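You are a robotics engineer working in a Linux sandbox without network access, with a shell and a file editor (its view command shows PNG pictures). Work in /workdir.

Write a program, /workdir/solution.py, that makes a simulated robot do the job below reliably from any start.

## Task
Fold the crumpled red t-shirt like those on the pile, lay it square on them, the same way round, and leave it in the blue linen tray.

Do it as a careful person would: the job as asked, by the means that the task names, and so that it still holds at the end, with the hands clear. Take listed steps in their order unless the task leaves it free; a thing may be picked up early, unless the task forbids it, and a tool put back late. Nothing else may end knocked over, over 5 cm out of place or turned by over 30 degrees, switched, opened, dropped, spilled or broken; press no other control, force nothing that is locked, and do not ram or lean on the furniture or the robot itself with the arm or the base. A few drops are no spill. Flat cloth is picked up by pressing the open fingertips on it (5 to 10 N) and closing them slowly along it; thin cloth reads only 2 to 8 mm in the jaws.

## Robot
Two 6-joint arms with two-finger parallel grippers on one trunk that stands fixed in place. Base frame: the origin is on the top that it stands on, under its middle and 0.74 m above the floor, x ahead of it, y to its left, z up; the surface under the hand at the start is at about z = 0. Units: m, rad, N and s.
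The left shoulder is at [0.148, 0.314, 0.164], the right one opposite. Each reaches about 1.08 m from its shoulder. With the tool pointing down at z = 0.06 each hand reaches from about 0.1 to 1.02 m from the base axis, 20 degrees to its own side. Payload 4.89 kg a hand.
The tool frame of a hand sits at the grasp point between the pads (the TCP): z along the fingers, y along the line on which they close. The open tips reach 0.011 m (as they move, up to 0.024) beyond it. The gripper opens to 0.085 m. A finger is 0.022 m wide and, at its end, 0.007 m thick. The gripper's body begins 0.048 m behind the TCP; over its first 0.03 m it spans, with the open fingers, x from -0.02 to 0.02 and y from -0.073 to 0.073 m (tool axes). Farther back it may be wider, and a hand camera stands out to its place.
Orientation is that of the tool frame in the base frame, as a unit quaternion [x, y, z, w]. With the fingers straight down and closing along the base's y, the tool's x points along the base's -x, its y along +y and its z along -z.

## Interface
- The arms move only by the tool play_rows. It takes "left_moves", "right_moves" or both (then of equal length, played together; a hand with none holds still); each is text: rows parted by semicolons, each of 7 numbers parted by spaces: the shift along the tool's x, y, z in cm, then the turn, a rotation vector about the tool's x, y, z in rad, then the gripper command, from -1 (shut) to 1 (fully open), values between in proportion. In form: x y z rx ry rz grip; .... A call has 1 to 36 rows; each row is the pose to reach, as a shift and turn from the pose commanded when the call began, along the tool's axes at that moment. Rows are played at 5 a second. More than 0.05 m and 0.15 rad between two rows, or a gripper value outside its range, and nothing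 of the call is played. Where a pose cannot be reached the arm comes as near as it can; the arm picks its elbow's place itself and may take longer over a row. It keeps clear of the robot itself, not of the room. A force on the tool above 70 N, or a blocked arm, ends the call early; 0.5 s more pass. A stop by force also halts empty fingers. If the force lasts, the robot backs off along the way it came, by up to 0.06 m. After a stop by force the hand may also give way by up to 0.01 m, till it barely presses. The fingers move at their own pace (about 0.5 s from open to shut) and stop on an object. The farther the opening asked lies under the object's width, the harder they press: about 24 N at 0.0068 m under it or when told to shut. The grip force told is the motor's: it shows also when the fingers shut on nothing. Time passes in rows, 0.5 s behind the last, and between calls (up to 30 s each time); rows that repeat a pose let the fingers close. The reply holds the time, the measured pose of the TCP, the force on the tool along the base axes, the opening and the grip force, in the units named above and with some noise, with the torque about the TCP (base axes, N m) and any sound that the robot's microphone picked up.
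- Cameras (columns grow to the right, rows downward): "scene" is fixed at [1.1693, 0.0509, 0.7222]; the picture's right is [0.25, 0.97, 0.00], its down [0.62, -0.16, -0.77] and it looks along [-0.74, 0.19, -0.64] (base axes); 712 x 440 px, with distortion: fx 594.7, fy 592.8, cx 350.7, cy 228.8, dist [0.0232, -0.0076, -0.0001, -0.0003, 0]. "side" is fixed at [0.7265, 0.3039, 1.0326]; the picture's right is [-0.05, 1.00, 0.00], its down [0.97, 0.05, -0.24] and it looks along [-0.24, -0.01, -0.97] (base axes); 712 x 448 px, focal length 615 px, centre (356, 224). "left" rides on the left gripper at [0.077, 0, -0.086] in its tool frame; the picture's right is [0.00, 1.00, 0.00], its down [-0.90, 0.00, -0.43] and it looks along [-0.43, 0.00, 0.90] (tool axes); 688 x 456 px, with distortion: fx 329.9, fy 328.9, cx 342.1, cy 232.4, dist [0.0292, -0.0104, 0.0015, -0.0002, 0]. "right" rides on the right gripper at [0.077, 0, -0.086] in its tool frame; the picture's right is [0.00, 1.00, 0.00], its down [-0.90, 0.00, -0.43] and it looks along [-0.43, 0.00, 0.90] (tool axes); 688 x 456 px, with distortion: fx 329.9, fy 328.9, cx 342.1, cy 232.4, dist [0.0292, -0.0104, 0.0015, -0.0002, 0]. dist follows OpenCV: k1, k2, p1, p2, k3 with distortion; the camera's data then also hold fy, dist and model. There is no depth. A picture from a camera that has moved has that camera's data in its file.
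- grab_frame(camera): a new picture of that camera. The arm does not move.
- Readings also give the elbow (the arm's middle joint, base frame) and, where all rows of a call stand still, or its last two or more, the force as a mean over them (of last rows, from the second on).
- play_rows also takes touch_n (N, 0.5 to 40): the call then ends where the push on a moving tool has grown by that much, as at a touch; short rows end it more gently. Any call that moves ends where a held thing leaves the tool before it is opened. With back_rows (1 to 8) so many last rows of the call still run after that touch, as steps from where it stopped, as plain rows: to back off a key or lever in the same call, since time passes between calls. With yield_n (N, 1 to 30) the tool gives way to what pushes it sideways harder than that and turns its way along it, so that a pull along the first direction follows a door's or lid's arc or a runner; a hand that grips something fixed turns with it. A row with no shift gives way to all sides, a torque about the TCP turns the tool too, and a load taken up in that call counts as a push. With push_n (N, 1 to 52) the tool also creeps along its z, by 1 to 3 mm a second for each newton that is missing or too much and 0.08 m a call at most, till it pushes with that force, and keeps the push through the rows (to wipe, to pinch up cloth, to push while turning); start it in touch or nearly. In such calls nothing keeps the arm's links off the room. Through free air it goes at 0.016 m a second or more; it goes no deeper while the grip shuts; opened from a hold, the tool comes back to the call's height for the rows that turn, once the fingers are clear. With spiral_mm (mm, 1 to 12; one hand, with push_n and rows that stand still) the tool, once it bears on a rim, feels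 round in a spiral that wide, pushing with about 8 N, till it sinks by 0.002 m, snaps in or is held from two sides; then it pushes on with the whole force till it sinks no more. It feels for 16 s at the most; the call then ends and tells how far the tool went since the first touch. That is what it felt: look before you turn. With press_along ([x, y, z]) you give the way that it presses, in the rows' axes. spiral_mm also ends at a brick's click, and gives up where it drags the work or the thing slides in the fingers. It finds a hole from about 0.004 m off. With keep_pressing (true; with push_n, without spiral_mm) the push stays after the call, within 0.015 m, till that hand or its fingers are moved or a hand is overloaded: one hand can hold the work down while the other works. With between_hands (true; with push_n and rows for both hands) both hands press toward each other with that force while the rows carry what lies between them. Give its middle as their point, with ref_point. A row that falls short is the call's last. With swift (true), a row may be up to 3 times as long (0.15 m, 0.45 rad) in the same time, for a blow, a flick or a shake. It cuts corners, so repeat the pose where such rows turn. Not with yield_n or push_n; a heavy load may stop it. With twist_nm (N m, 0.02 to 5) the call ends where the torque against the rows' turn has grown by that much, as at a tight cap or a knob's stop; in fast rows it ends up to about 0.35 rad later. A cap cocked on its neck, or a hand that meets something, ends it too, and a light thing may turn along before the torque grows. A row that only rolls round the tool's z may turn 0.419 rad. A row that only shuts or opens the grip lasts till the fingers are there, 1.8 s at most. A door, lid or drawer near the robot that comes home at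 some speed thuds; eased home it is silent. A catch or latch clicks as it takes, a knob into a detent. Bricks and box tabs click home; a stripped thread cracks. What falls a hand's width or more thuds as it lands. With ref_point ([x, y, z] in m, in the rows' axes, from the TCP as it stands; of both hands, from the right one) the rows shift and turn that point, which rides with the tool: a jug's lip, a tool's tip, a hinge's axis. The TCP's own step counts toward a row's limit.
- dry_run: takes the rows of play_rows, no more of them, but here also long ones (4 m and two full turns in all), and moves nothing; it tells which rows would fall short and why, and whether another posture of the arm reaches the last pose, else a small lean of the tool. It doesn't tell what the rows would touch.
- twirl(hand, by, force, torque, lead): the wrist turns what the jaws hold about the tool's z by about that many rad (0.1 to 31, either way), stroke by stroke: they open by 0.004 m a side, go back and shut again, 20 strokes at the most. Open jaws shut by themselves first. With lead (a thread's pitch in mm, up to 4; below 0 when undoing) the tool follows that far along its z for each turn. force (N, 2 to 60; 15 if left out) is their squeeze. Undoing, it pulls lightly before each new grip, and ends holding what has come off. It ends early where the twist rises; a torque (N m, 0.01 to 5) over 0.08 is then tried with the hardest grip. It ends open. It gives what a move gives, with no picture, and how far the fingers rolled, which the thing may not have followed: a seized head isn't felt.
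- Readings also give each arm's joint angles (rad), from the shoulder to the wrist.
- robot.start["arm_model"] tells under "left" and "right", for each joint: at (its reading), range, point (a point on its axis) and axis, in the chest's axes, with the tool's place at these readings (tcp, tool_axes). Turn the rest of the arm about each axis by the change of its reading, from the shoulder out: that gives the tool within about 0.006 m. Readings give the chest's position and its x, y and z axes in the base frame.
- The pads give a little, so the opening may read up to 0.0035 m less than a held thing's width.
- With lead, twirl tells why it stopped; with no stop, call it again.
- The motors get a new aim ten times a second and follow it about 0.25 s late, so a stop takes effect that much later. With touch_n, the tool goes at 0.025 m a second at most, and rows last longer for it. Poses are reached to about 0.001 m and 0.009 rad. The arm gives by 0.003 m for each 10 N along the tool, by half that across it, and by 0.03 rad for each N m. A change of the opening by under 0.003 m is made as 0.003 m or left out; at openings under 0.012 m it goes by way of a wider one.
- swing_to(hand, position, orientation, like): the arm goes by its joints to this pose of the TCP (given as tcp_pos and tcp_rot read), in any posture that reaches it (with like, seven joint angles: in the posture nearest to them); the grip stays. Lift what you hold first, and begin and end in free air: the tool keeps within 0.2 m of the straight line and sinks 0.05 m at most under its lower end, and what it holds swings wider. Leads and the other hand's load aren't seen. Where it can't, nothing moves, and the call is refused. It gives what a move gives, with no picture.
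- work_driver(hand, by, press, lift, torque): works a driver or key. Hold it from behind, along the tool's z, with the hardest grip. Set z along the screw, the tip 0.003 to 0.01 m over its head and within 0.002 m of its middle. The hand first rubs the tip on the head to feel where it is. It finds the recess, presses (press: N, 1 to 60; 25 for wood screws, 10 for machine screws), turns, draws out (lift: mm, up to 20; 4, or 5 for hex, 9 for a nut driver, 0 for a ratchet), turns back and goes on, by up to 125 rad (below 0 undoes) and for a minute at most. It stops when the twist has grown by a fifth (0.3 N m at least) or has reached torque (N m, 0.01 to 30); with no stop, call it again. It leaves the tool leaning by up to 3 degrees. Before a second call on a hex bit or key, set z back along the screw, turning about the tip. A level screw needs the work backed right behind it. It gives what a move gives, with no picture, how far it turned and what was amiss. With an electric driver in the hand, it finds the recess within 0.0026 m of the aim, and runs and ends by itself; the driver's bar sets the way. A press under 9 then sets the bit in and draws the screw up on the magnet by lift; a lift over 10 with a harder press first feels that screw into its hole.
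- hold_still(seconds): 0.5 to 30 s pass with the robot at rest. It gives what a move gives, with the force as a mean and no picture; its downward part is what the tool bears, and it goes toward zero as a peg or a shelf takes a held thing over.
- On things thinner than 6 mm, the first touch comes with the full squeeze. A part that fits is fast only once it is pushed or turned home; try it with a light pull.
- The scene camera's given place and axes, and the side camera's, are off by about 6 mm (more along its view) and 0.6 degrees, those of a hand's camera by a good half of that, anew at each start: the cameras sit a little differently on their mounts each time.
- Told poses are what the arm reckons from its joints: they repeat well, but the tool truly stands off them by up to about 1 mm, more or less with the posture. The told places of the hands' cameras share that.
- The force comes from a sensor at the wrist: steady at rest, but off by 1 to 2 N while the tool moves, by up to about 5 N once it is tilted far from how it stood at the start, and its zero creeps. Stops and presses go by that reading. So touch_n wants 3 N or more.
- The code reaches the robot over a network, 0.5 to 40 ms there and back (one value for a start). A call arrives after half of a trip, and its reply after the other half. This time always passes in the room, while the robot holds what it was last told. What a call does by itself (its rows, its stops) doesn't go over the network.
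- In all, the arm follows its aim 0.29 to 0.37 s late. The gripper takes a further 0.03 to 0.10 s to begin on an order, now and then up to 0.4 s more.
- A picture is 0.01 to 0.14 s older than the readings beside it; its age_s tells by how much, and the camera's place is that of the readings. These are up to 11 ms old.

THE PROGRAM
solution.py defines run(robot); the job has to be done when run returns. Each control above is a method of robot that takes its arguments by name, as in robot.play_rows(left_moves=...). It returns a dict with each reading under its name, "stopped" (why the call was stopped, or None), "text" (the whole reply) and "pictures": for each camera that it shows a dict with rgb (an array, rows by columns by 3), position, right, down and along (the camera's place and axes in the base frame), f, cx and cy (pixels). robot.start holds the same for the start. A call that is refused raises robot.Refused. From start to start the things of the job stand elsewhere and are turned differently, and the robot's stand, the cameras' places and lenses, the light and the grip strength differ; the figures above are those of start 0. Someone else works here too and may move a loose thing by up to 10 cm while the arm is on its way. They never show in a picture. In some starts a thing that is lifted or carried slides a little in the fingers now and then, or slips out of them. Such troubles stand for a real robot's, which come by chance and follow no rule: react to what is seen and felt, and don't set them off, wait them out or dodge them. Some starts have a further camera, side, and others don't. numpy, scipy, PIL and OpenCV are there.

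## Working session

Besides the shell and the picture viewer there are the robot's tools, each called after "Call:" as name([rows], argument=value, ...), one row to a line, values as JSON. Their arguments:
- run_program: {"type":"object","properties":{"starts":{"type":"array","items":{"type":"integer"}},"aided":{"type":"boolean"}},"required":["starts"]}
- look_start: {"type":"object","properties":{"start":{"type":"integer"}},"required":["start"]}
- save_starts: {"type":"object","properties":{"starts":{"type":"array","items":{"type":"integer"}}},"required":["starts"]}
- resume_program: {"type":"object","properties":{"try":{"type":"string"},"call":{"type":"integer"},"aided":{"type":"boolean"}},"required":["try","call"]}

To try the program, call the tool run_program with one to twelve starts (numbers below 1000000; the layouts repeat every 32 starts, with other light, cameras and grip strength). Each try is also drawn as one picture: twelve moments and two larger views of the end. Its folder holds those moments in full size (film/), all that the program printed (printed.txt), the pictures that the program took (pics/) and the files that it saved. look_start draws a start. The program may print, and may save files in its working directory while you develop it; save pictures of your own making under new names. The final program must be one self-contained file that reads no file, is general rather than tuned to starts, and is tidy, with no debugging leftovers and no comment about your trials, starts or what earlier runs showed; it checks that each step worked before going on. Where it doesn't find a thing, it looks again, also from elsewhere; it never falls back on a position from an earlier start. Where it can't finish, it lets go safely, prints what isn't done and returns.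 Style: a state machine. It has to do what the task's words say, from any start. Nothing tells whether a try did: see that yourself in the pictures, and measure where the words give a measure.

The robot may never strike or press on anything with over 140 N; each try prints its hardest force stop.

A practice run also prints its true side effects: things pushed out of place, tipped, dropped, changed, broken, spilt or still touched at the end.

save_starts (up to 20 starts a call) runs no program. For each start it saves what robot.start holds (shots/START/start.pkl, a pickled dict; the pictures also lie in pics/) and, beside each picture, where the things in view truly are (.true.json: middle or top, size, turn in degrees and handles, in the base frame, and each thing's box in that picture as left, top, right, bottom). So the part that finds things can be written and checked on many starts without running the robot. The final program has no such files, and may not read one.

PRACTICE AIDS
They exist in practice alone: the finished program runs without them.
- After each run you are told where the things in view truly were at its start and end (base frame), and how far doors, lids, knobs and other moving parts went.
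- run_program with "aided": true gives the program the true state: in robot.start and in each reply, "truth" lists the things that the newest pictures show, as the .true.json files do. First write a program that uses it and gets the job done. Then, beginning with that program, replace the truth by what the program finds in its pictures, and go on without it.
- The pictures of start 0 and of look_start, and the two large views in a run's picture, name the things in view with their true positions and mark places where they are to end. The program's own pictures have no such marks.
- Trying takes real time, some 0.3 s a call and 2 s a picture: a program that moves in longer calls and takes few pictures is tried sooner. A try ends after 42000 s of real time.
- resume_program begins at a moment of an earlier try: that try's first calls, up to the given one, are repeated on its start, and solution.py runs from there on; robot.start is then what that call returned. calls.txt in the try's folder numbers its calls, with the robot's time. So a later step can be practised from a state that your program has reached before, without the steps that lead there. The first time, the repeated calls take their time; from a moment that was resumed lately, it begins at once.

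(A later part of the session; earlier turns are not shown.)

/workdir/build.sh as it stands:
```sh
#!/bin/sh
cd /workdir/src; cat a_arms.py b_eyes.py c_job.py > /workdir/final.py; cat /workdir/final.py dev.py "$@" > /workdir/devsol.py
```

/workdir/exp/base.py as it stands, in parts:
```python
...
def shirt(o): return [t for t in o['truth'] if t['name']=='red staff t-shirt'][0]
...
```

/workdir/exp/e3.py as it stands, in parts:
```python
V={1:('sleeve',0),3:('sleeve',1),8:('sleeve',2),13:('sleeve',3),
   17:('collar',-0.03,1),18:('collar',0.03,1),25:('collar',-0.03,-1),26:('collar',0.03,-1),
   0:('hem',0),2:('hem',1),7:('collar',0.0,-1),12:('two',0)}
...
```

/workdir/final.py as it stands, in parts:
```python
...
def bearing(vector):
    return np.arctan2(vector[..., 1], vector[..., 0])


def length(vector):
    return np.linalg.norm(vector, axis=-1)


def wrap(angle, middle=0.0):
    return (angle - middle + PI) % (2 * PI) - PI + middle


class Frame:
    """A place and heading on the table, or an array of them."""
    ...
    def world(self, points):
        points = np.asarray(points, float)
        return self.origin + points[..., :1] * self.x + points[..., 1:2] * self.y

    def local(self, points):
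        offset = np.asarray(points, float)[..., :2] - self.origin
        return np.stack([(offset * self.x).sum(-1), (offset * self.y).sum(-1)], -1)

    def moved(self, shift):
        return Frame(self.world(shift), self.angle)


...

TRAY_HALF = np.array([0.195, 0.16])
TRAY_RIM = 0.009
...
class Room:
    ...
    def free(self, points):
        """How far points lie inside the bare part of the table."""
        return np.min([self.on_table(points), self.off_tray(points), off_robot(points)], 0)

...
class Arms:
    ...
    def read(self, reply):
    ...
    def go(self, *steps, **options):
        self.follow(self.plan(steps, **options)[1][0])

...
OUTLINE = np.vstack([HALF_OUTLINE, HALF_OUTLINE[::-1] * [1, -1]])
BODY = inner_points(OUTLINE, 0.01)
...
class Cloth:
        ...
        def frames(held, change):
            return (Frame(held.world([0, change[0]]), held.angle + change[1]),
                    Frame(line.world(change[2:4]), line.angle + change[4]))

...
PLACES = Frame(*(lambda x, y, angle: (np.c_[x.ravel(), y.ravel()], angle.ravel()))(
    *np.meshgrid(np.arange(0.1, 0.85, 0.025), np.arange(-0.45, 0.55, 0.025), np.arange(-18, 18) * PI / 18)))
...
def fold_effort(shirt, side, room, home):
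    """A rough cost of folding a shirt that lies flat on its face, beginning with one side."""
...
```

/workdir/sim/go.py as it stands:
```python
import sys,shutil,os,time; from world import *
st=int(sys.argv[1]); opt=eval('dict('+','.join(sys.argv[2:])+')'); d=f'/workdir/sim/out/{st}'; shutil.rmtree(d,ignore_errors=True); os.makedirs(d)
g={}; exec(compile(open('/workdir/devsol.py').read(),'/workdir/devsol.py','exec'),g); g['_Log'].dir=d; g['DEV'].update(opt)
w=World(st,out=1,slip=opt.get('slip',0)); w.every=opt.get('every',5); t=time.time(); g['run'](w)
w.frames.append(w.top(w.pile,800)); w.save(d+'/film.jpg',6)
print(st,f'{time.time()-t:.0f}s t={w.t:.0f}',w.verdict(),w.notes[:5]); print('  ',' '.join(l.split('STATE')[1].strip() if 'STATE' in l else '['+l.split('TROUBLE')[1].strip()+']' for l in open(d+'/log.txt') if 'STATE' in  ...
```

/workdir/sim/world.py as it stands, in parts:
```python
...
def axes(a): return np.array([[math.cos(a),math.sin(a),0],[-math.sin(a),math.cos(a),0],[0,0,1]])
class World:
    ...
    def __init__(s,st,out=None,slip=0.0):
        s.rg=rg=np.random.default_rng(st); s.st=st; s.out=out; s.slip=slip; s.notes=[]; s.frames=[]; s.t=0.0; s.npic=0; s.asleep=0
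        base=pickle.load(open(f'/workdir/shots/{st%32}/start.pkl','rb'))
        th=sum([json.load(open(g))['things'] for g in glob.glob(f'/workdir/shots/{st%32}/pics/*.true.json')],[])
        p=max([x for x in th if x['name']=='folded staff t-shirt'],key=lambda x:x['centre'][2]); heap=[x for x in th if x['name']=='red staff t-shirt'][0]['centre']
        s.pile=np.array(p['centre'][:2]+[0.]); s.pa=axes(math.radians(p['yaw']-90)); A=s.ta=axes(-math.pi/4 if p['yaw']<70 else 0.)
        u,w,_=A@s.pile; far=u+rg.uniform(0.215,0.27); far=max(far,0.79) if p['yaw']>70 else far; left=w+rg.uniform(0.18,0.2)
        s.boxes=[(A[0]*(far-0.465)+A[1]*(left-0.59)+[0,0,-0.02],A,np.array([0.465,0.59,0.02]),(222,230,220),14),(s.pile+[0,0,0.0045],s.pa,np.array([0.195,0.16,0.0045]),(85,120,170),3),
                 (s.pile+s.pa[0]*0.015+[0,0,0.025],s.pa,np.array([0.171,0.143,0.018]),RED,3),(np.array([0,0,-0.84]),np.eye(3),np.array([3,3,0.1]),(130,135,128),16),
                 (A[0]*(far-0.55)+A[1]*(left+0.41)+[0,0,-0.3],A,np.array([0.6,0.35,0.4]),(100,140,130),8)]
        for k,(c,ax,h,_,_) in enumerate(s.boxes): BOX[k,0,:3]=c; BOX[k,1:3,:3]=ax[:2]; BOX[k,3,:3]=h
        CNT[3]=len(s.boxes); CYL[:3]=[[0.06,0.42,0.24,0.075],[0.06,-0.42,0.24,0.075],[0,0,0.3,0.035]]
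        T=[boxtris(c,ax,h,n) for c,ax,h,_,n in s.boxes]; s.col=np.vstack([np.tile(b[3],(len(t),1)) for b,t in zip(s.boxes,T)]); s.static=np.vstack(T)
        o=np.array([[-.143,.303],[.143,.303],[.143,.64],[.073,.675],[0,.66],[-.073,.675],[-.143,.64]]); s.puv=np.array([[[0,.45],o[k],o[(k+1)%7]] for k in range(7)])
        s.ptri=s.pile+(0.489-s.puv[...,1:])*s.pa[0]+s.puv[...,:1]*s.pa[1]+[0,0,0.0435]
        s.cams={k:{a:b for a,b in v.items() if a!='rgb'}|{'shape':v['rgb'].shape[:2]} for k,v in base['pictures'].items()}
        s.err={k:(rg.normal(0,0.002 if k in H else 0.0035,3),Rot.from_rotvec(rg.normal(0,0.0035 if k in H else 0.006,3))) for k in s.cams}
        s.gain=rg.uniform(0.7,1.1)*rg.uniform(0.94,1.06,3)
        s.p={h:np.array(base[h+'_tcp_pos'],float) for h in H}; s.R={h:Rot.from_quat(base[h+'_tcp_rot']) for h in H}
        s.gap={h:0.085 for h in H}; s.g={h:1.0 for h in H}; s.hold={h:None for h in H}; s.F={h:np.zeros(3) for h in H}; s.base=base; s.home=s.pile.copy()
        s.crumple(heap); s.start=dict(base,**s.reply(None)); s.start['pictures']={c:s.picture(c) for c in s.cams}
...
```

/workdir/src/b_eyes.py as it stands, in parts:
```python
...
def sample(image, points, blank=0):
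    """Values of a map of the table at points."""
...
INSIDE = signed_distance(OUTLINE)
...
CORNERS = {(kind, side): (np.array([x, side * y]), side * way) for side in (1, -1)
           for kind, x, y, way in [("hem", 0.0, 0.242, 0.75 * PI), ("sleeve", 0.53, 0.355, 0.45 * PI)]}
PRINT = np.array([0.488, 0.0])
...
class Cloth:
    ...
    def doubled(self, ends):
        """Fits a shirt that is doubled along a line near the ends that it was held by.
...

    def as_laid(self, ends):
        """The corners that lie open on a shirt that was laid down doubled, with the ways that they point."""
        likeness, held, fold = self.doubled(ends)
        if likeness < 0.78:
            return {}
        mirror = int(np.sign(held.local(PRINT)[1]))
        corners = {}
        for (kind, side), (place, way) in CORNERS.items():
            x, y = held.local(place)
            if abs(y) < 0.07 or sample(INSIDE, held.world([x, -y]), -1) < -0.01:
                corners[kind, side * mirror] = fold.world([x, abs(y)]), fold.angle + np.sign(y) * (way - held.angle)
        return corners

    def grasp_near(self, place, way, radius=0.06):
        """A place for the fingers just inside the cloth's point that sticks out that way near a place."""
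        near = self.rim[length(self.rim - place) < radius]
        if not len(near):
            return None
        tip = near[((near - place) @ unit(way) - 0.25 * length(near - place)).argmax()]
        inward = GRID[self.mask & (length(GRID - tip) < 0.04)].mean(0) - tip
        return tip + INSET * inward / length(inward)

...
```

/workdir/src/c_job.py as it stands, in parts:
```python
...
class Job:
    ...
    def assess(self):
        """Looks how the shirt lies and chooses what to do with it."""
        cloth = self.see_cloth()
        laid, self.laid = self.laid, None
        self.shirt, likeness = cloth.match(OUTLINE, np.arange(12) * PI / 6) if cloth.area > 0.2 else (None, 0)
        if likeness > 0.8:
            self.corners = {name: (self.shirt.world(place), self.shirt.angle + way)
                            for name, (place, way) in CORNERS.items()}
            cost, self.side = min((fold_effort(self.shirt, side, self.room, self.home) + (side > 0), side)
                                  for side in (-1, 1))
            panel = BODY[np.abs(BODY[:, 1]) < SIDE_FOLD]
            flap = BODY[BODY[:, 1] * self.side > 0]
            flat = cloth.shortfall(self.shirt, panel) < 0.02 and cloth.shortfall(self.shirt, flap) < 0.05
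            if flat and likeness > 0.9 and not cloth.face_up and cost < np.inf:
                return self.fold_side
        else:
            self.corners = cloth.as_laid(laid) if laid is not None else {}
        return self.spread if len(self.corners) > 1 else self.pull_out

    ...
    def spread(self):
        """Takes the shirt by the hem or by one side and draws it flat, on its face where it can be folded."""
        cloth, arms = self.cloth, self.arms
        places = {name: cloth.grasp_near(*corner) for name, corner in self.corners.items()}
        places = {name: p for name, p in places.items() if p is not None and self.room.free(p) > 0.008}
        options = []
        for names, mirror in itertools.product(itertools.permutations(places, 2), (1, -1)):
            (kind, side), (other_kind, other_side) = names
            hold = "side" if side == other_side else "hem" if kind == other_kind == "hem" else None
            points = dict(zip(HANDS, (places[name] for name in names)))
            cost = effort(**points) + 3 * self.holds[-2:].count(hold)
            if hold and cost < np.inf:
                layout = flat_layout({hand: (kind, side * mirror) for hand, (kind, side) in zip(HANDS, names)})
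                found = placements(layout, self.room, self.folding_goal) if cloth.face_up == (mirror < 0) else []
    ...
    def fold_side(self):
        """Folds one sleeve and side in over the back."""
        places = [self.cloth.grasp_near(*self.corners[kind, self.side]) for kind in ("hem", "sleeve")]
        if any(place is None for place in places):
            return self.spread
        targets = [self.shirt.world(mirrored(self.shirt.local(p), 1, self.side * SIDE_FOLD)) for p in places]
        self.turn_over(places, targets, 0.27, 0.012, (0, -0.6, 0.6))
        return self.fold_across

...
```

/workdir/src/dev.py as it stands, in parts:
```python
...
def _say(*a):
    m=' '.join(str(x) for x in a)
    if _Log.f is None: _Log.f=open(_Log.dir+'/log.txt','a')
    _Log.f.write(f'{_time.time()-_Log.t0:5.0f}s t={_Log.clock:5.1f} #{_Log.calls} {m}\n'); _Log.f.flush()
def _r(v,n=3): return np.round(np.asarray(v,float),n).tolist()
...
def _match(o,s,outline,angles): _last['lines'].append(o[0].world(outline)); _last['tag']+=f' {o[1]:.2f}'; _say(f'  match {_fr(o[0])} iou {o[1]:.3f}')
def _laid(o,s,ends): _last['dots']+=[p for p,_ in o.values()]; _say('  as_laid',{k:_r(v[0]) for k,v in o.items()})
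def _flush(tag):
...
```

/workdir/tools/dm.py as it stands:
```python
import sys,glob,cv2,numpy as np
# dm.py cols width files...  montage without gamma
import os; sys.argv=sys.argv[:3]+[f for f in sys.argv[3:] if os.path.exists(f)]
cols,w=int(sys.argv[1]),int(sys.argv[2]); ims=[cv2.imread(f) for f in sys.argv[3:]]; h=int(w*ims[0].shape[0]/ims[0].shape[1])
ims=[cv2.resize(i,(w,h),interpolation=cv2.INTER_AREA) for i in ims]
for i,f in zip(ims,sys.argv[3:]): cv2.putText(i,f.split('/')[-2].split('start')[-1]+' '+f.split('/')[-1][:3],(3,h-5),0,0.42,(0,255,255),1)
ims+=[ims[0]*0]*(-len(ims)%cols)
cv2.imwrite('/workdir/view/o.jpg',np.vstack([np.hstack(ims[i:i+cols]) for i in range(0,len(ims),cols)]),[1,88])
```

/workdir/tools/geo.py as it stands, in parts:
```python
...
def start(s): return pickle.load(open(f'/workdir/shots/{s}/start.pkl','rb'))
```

View /workdir/view/o.jpg

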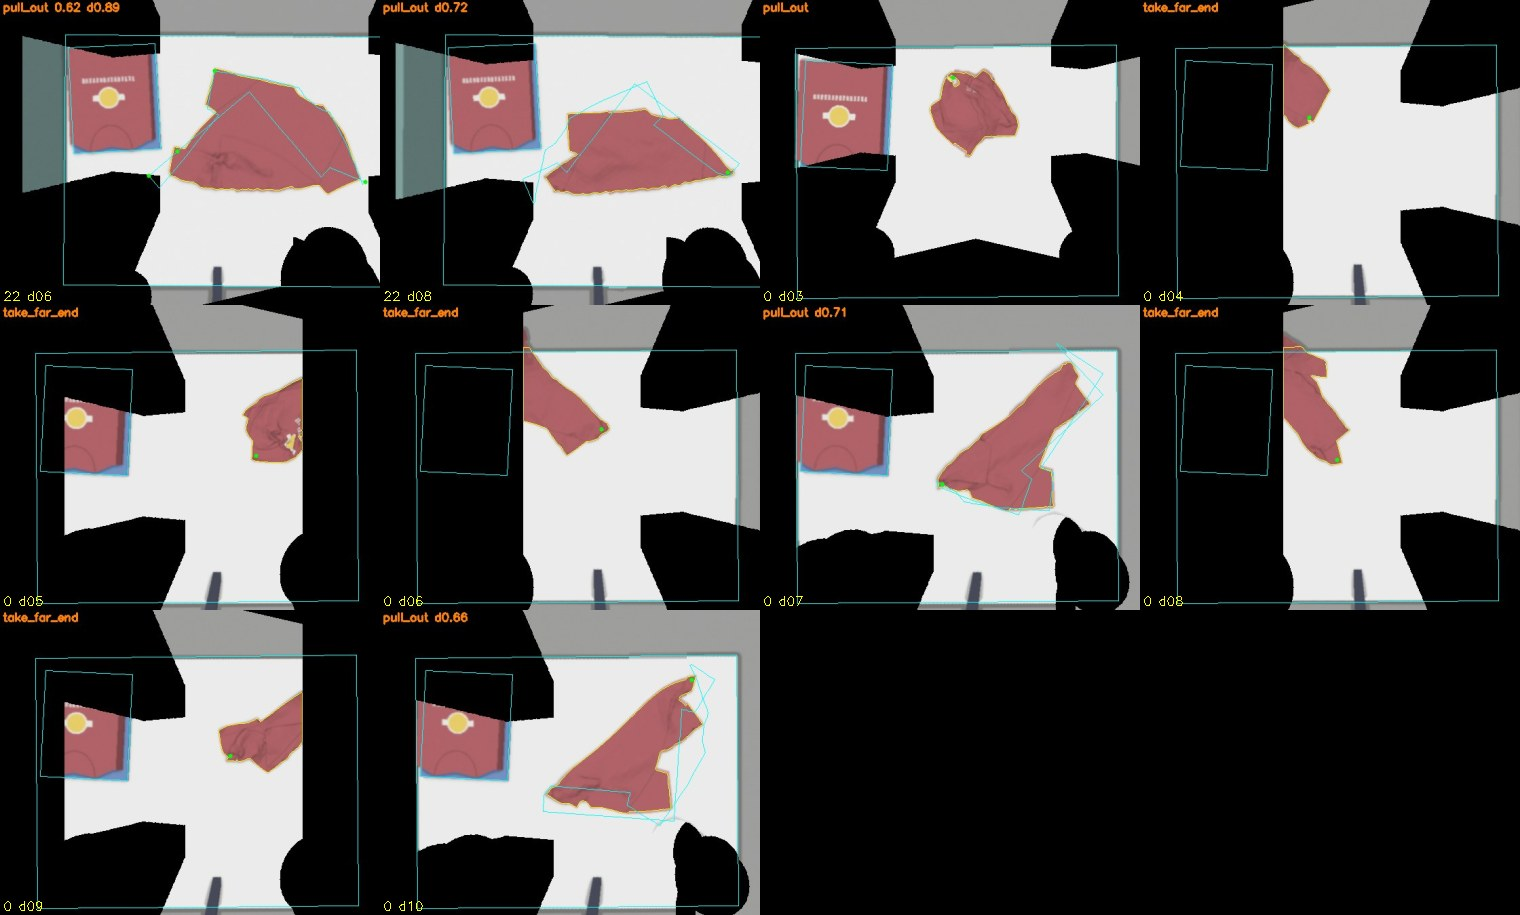

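```bash
cd /workdir; python3 - <<'E'
p='src/b_eyes.py'; s=open(p).read()
a=s.index('    def as_laid'); b=s.index('    def grasp_near')
s=s[:a]+'''    def as_laid(self, ends):
        """Places for the fingers on the corners that lie open after the shirt was laid down doubled."""
        likeness, held, fold = self.doubled(ends)
        if likeness < 0.78:
            return {}
        mirror = int(np.sign(held.local(PRINT)[1]))
        grasps = {}
        for (kind, side), (place, way) in CORNERS.items():
            x, y = held.local(place)
            point = fold.world([x, abs(y)])
            if length(ends - point).min() < 0.1:
                grasps[kind, side * mirror] = ends[length(ends - point).argmin()]
            elif sample(INSIDE, held.world([x, -y]), -1) < -0.01:
                grasps[kind, side * mirror] = self.grasp_near(point, fold.angle + np.sign(y) * (way - held.angle))
        return grasps

'''+s[b:]
open(p,'w').write(s)
p='src/c_job.py'; s=open(p).read()
s=s.replace('''            self.corners = {name: (self.shirt.world(place), self.shirt.angle + way)
''','''            self.corners = {name: cloth.grasp_near(self.shirt.world(place), self.shirt.angle + way)
''')
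s=s.replace('''        places = {name: cloth.grasp_near(*corner) for name, corner in self.corners.items()}
        places = {name: p for name, p in places.items() if p is not None and self.room.free(p) > 0.008}
''','''        places = {name: p for name, p in self.corners.items() if p is not None and self.room.free(p) > 0.008}
''')
s=s.replace('''[self.cloth.grasp_near(*self.corners[kind, self.side]) for kind''','''[self.corners[kind, self.side] for kind''')
open(p,'w').write(s)
p='src/dev.py'; s=open(p).read()
s=s.replace("_last['dots']+=[p for p,_ in o.values()]; _say('  as_laid',{k:_r(v[0]) for k,v in o.items()})","_last['dots']+=list(o.values()); _say('  as_laid',{k:v is not None and _r(v) for k,v in o.items()})")
open(p,'w').write(s)
E
cat > sim/many.sh <<'E'
#!/bin/sh
# many.sh "opts" starts...
cd /workdir/sim; o=$1; shift; export OMP_NUM_THREADS=1 OPENBLAS_NUM_THREADS=1
printf '%s\n' "$@" | xargs -P2 -I{} sh -c "python3 go.py {} $o > /tmp/o{} 2>&1"; for s in "$@"; do cut -c1-700 /tmp/o$s; done
E
chmod +x sim/many.sh; ./build.sh; sim/many.sh states=20 22 1 2 3
```

```text
22 63s t=122 (np.False_, 'tray 0.000 edges(near far right left) [ 17.9 -14.5  75.9 -33.8] fill 0.23 neck [-0.045 -0.431  0.003] up True top 0.036') [(32.1, 'unreach left [0.47 0.14 0.79] -0.025 q1=0.59 q2=0.38 q3=0.04 s5=0.84 q6=2.05 r=0.44')]
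   survey make_room assess pull_out trail take_far_end trail take_far_end lay_open assess spread assess spread pull_out trail take_far_end lay_open assess spread [spread a pinch caught no cloth] recover
1 71s t=138 (np.False_, 'tray 0.000 edges(near far right left) [ 11.3 -12.9  68.4 -28. ] fill 0.33 neck [-0.02  -0.658  0.003] up True top 0.043') [(30.5, 'unreach left [0.47 0.15 0.79] -0.001 q1=0.43 q2=0.32 q3=0.04 s5=0.97 q6=-1.21 r=0.38'), (51.2, 'unreach right [ 0.47 -0.15  0.79] -0.001 q1=0.43 q2=0.32 q3=0.04 s5=0.97 q6=1.93 r=0.38')]
   survey make_room assess pull_out trail take_far_end trail take_far_end trail take_far_end lay_open assess spread assess pull_out trail take_far_end lay_open assess spread [spread a pinch caught no cloth]
2 68s t=154 (np.False_, 'tray 0.000 edges(near far right left) [ -1.1 -21.9  33.7 -42.9] fill 0.63 neck [-0.113 -0.437  0.053] up False top 0.722') [(32.3, 'unreach left [0.47 0.15 0.79] -0.001 q1=0.43 q2=0.32 q3=0.04 s5=0.97 q6=1.93 r=0.38'), (53.8, 'unreach right [ 0.47 -0.15  0.79] -0.001 q1=0.43 q2=0.32 q3=0.04 s5=0.97 q6=-1.21 r=0.38'), (73.2, 'HIT mast left -0.008'), (130.7, 'unreach left [0.47 0.15 0.79] -0.001 q1=0.43 q2=0.32 q3=0.04 s5=0.97 q6=1.93 r=0.38'), (152.2, 'unreach right [ 0.47 -0.15  0.79] -0.001 q1=0.43 q2=0.32 q3=0.04 s5=0.97 q6=-1.21 r=0.38')]
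   survey make_room assess pull_out trail take_far_end trail take_far_end trail take_far_end lay_open assess spread assess spread pull_out trail take_far_end trail take_far_end
3 46s t=108 (np.False_, 'tray 0.000 edges(near far right left) [ 17.1 -13.4  72.5 -32.9] fill 0.30 neck [-0.064 -0.328  0.002] up False top 0.030') [(32.5, 'unreach left [0.47 0.15 0.79] -0.001 q1=0.43 q2=0.32 q3=0.04 s5=0.97 q6=1.93 r=0.38')]
   survey make_room assess pull_out trail take_far_end trail take_far_end lay_open assess spread [spread a pinch caught no cloth] recover make_room assess pull_out trail take_far_end lay_open assess spread [spread a pinch caught no cloth]
```

```bash
cd /workdir; python3 tools/dm.py 4 380 sim/out/22/d0[6-9]*.jpg sim/out/22/d1*.jpg sim/out/1/*spread*.jpg sim/out/1/d0[89]* sim/out/2/d0[7-9]* sim/out/3/*spread*.jpg; sed -n '/STATE spread/,/STATE pull_out/p' sim/out/22/log.txt | cut -c1-170 | head -30
```

```text
   35s t= 61.8 #35 STATE spread
   36s t= 64.5 #36   play  | [0.345, 0.201, 0.025] F[-0.3, 0.2, 0.2] g0.0425 | [0.699, -0.005, 0.025] F[-0.3, -0.3, -0.1] g0.0425
   37s t= 65.8 #37   play push_n | [0.345, 0.201, 0.023] F[-0.0, -0.3, 0.3] g0.003 | [0.699, -0.005, 0.023] F[-0.2, 0.0, 0.1] g0.003
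   38s t= 68.5 #38   play  | [0.474, 0.201, 0.678] F[-0.1, 0.7, -1.0] g0.003 | [0.474, -0.195, 0.679] F[-0.5, 1.0, -0.7] g0.003
   38s t= 71.7 #39   play touch_n | [0.474, 0.267, 0.678] F[0.1, -6.4, -1.6] g0.003 | [0.474, -0.261, 0.679] F[-0.4, 6.8, -0.5] g0.003 STOP touch
   40s t= 78.4 #40   play  | [0.333, 0.202, 0.03] F[2.6, -1.6, 0.6] g0.003 | [0.778, -0.036, 0.03] F[-3.4, 1.8, 0.2] g0.003
   41s t= 79.9 #41   play  | [0.333, 0.202, 0.14] F[-0.2, 0.3, 0.2] g0.0425 | [0.778, -0.036, 0.14] F[0.0, 0.1, -0.0] g0.0425
   41s t= 79.9 #41 STATE assess
   41s t= 82.0 #42   play  | [0.425, 0.051, 0.579] F[-0.1, -0.6, 0.6] g0.085 | [0.425, -0.401, 0.579] F[0.5, 0.1, -0.2] g0.085
   42s t= 82.0 #44   cloth area 0.238 hidden 0.0000 up False at [0.434, -0.149]
   42s t= 82.0 #44   match (0.207,-0.443,55.5) iou 0.681
   43s t= 82.0 #44   doubled iou 0.795
   43s t= 82.0 #44   as_laid {('hem', -1): [0.372, -0.453], ('sleeve', -1): False, ('hem', 1): False}
   43s t= 82.0 #44 STATE spread
   43s t= 82.0 #44 STATE pull_out
   60s t=115.7 #59 STATE spread
   63s t=119.0 #60   play  | [0.657, -0.343, 0.023] F[0.5, 0.4, 0.6] g0.0425 | [0.349, -0.555, 0.025] F[0.2, -0.1, 0.3] g0.0425
   63s t=120.3 #61   play push_n | [0.657, -0.344, 0.021] F[0.2, 0.4, -0.3] g0.003 | [0.349, -0.556, 0.023] F[0.1, -0.5, -0.4] g0.0
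   63s t=120.3 #61 TROUBLE spread a pinch caught no cloth
   63s t=120.3 #61 STATE recover
   63s t=121.8 #62   play  | [0.657, -0.344, 0.131] F[-0.1, 0.4, -0.3] g0.0425 | [0.349, -0.556, 0.133] F[-0.1, 0.0, 0.1] g0.0425
   63s t=121.8 #62 END
```

View /workdir/view/o.jpg

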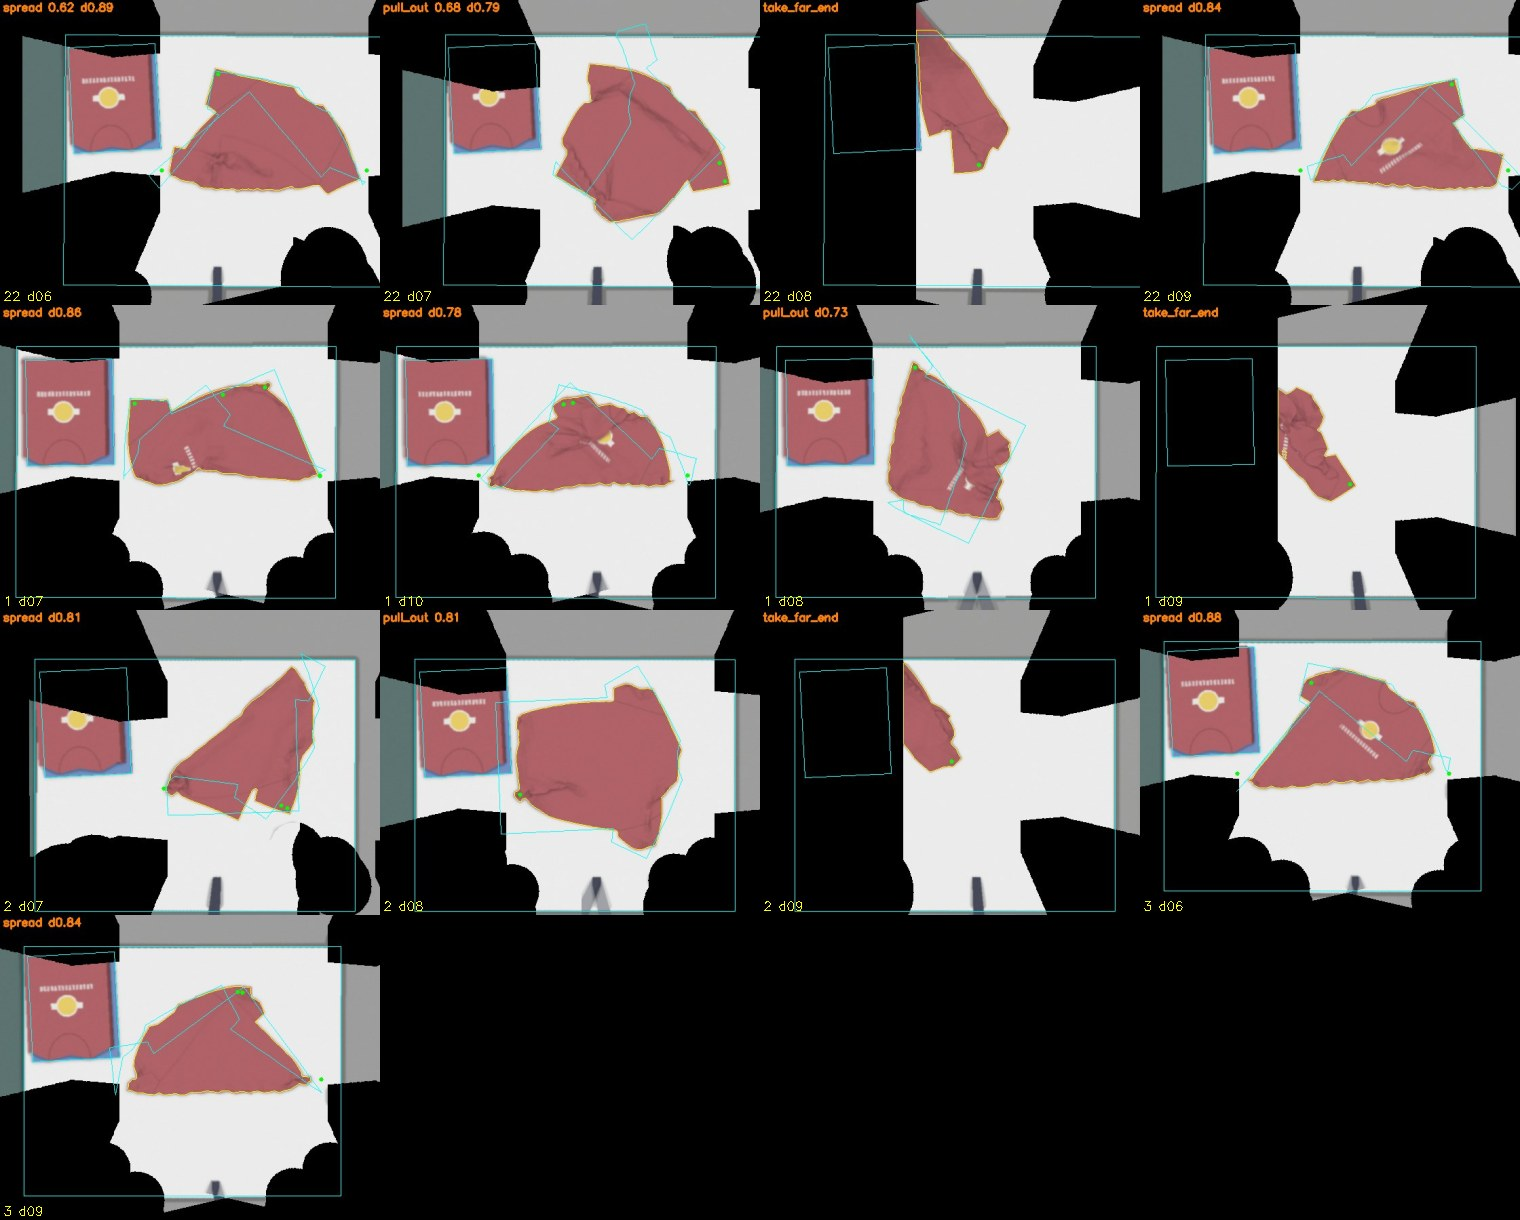

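```bash
cd /workdir; python3 - <<'E'
p='src/b_eyes.py'; s=open(p).read()
s=s.replace('''                grasps[kind, side * mirror] = ends[length(ends - point).argmin()]
''','''                end = ends[length(ends - point).argmin()]
                grasps[kind, side * mirror] = self.grasp_near(end, bearing(end - ends.mean(0)), 0.09)
''')
open(p,'w').write(s)
p='sim/go.py'; s=open(p).read()
s=s.replace("w.every=","""
if opt.get('flat'):
    x,y,a,f=opt['flat']; q=np.c_[UV[:,1]-0.34,UV[:,0]*f]@axes(math.radians(a))[:2,:2]; X[:,:2]=q+[x,y]; X[:,2]=0.003; V[:]=0
w.every=""").replace("0)); \n","0))\n")
open(p,'w').write(s)
E
./build.sh; sim/many.sh "states=14 'flat=(0.45,-0.15,90,1)'" 22 1;  python3 tools/dm.py 4 380 sim/out/22/d0[3-9]*.jpg sim/out/22/d1*.jpg sim/out/1/d0[3-9]*.jpg sim/out/1/d1*.jpg
```

```text
22 35s t=124 (np.False_, 'tray 0.000 edges(near far right left) [ 40.   -1.3  73.8 -27.1] fill 0.26 neck [ 0.076 -0.673  0.002] up False top 0.027') [(38.5, 'HIT mast left -0.003')]
   survey make_room assess spread assess spread assess spread assess spread assess spread assess spread
1 28s t=95 (np.False_, 'tray 0.000 edges(near far right left) [ 37.6  -4.   71.9 -28. ] fill 0.27 neck [-0.349 -0.809  0.003] up False top 0.029') [(87.6, 'HIT arms -0.000')]
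   survey make_room assess spread pull_out trail take_far_end lay_open assess spread assess spread assess spread
```

View /workdir/view/o.jpg

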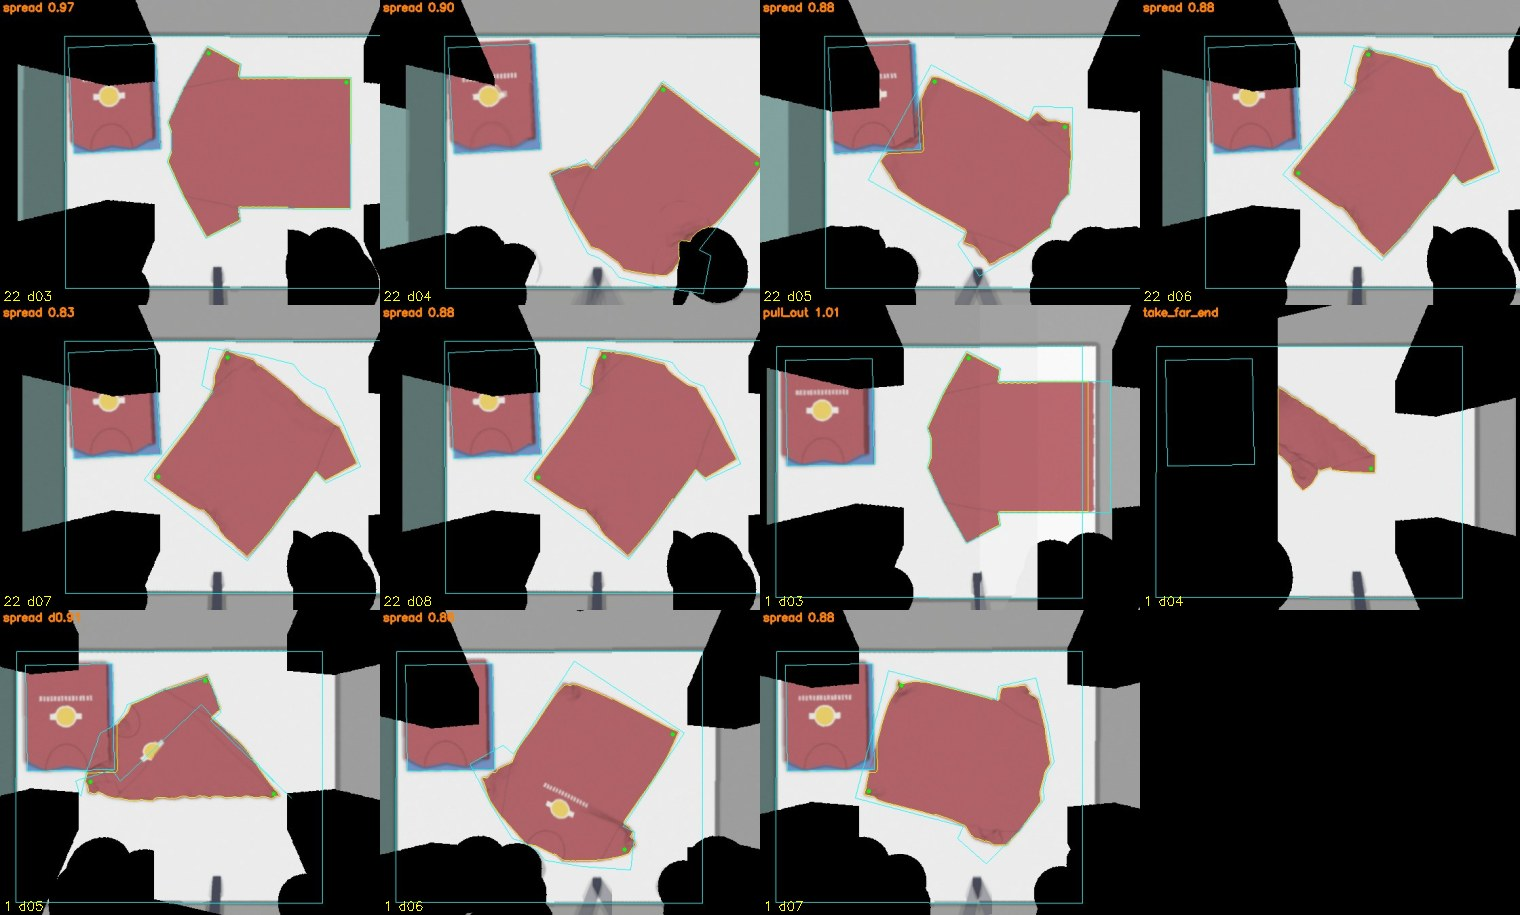

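```bash
cd /workdir; cat > tools/rooms.py <<'E'
import pickle,json,glob,math,numpy as np,cv2,sys
def load(f='/workdir/final.py'):
    g={}; exec(compile(open(f).read(),f,'exec'),g); return g
class Rb:
    class Refused(Exception): pass
def job_for(g,st):
    rg=np.random.default_rng(st); base=pickle.load(open(f'/workdir/shots/{st%32}/start.pkl','rb'))
    th=sum([json.load(open(x))['things'] for x in glob.glob(f'/workdir/shots/{st%32}/pics/*.true.json')],[])
    p=max([x for x in th if x['name']=='folded staff t-shirt'],key=lambda x:x['centre'][2]); F=g['Frame']
    r=Rb(); r.start=base; j=g['Job'](r); T=F([0,0],-math.pi/4 if p['yaw']<70 else 0.); u,w=T.local(p['centre'][:2])
    far=u+rg.uniform(0.215,0.27); far=max(far,0.77) if p['yaw']>70 else far; left=w+rg.uniform(0.18,0.2)
    j.room.table=T.moved([far-0.465,left-0.59]); j.room.table_half=np.array([0.465,0.59]); j.room.tray=j.home=j.pile=F(p['centre'][:2],math.radians(p['yaw']-90)); return j
def px(p): p=np.asarray(p); return np.stack([(0.85-p[...,1])*220,(0.95-p[...,0])*220],-1).round().astype(np.int32)
def draw(g,j,tag=''):
    im=np.full((270,350,3),90,np.uint8); r=j.room
    cv2.fillPoly(im,[px(r.table.world(g['box'](r.table_half)))],(230,230,230)); cv2.fillPoly(im,[px(r.tray.world(g['box'](g['TRAY_HALF'])))],(200,120,60))
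    for c,rad in(((0,0),.05),((.06,.42),.075),((.06,-.42),.075)): cv2.circle(im,tuple(map(int,px(c))),int(rad*220),(0,0,0),-1)
    cv2.putText(im,tag,(3,14),0,0.45,(0,255,255),1); return im
def show(ims,cols=4):
    ims=ims+[ims[0]*0]*(-len(ims)%cols); cv2.imwrite('/workdir/view/o.jpg',np.vstack([np.hstack(ims[i:i+cols]) for i in range(0,len(ims),cols)]))
E
cat > /tmp/t.py <<'E'
import sys; sys.path.insert(0,'/workdir/tools'); from rooms import *
g=load(); globals().update(g); ims=[]
for st in (22,1,0,13):
    j=job_for(g,st); frames=PLACES.moved(-BODY.mean(0))
    for side in (-1,1):
        c=fold_effort(frames,side,j.room,j.home); ang=np.round(np.degrees(frames.angle))
        print(st,side,'n<2',(c<2).sum(),'n<4',(c<4).sum(),{int(a):round(c[ang==a].min(),1) for a in np.unique(ang) if c[ang==a].min()<4})
        used=[]
        for k in np.argsort(c):
            if c[k]==np.inf or len(used)==2: break
            if all(abs(wrap(frames.angle[k]-a))>0.8 for a in used):
                used.append(frames.angle[k]); f=Frame(frames.origin[k],frames.angle[k]); im=draw(g,j,f'{st} side {side} c {c[k]:.1f} a {ang[k]}')
                cv2.polylines(im,[px(f.world(OUTLINE))],True,(0,0,200),1); cv2.polylines(im,[px(f.world([[0,side*0.143],[0.64,side*0.143]]))],False,(0,150,0),1); ims.append(im)
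        ims+=[ims[0]*0]*(2-len(used))
show(ims)
E
python3 /tmp/t.py
```

```text
22 -1 n<2 0 n<4 78 {-180: np.float64(3.0), -90: np.float64(3.3), -80: np.float64(2.8), -50: np.float64(2.0), -40: np.float64(2.0), -30: np.float64(2.4), -20: np.float64(3.1), 150: np.float64(3.4), 160: np.float64(2.1), 170: np.float64(2.5)}
22 1 n<2 45 n<4 101 {-180: np.float64(2.8), -120: np.float64(1.1), -110: np.float64(1.3), -100: np.float64(1.5), -90: np.float64(2.0), -80: np.float64(2.5), -70: np.float64(2.5), -50: np.float64(1.8), -40: np.float64(1.4), -30: np.float64(1.3), -20: np.float64(2.2)}
1 -1 n<2 14 n<4 99 {-180: np.float64(3.0), -150: np.float64(3.3), -110: np.float64(2.0), -100: np.float64(1.6), -90: np.float64(1.7), -80: np.float64(1.9), -70: np.float64(2.1), -60: np.float64(1.5), -50: np.float64(1.9), 160: np.float64(2.8), 170: np.float64(3.0)}
1 1 n<2 63 n<4 143 {-180: np.float64(2.7), -170: np.float64(2.5), -160: np.float64(2.1), -130: np.float64(2.0), -120: np.float64(0.8), -110: np.float64(0.9), -100: np.float64(1.3), -90: np.float64(2.4), -80: np.float64(2.7), -70: np.float64(1.9), -60: np.float64(1.9), -30: np.float64(1.5), -20: np.float64(2.7), 50: np.float64(3.3)}
0 -1 n<2 0 n<4 26 {-180: np.float64(3.9), -110: np.float64(3.2), -100: np.float64(2.6), -90: np.float64(2.8), -80: np.float64(3.2), -70: np.float64(3.2), -60: np.float64(2.5), 170: np.float64(3.8)}
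0 1 n<2 16 n<4 60 {-180: np.float64(3.6), -170: np.float64(3.5), -130: np.float64(2.8), -120: np.float64(1.6), -110: np.float64(1.7), -100: np.float64(1.8), -90: np.float64(3.2), -70: np.float64(3.4), -40: np.float64(2.3), -30: np.float64(2.0), -20: np.float64(3.4)}
13 -1 n<2 13 n<4 91 {-180: np.float64(3.0), -150: np.float64(3.3), -110: np.float64(2.0), -100: np.float64(1.6), -90: np.float64(1.8), -80: np.float64(2.0), -70: np.float64(2.1), -60: np.float64(1.5), -50: np.float64(1.9), 160: np.float64(2.7), 170: np.float64(3.0)}
13 1 n<2 58 n<4 133 {-180: np.float64(2.7), -170: np.float64(2.5), -160: np.float64(2.1), -130: np.float64(1.8), -120: np.float64(0.7), -110: np.float64(1.0), -100: np.float64(1.3), -90: np.float64(2.4), -80: np.float64(2.7), -70: np.float64(1.9), -60: np.float64(2.0), -30: np.float64(1.5), -20: np.float64(2.7)}
```

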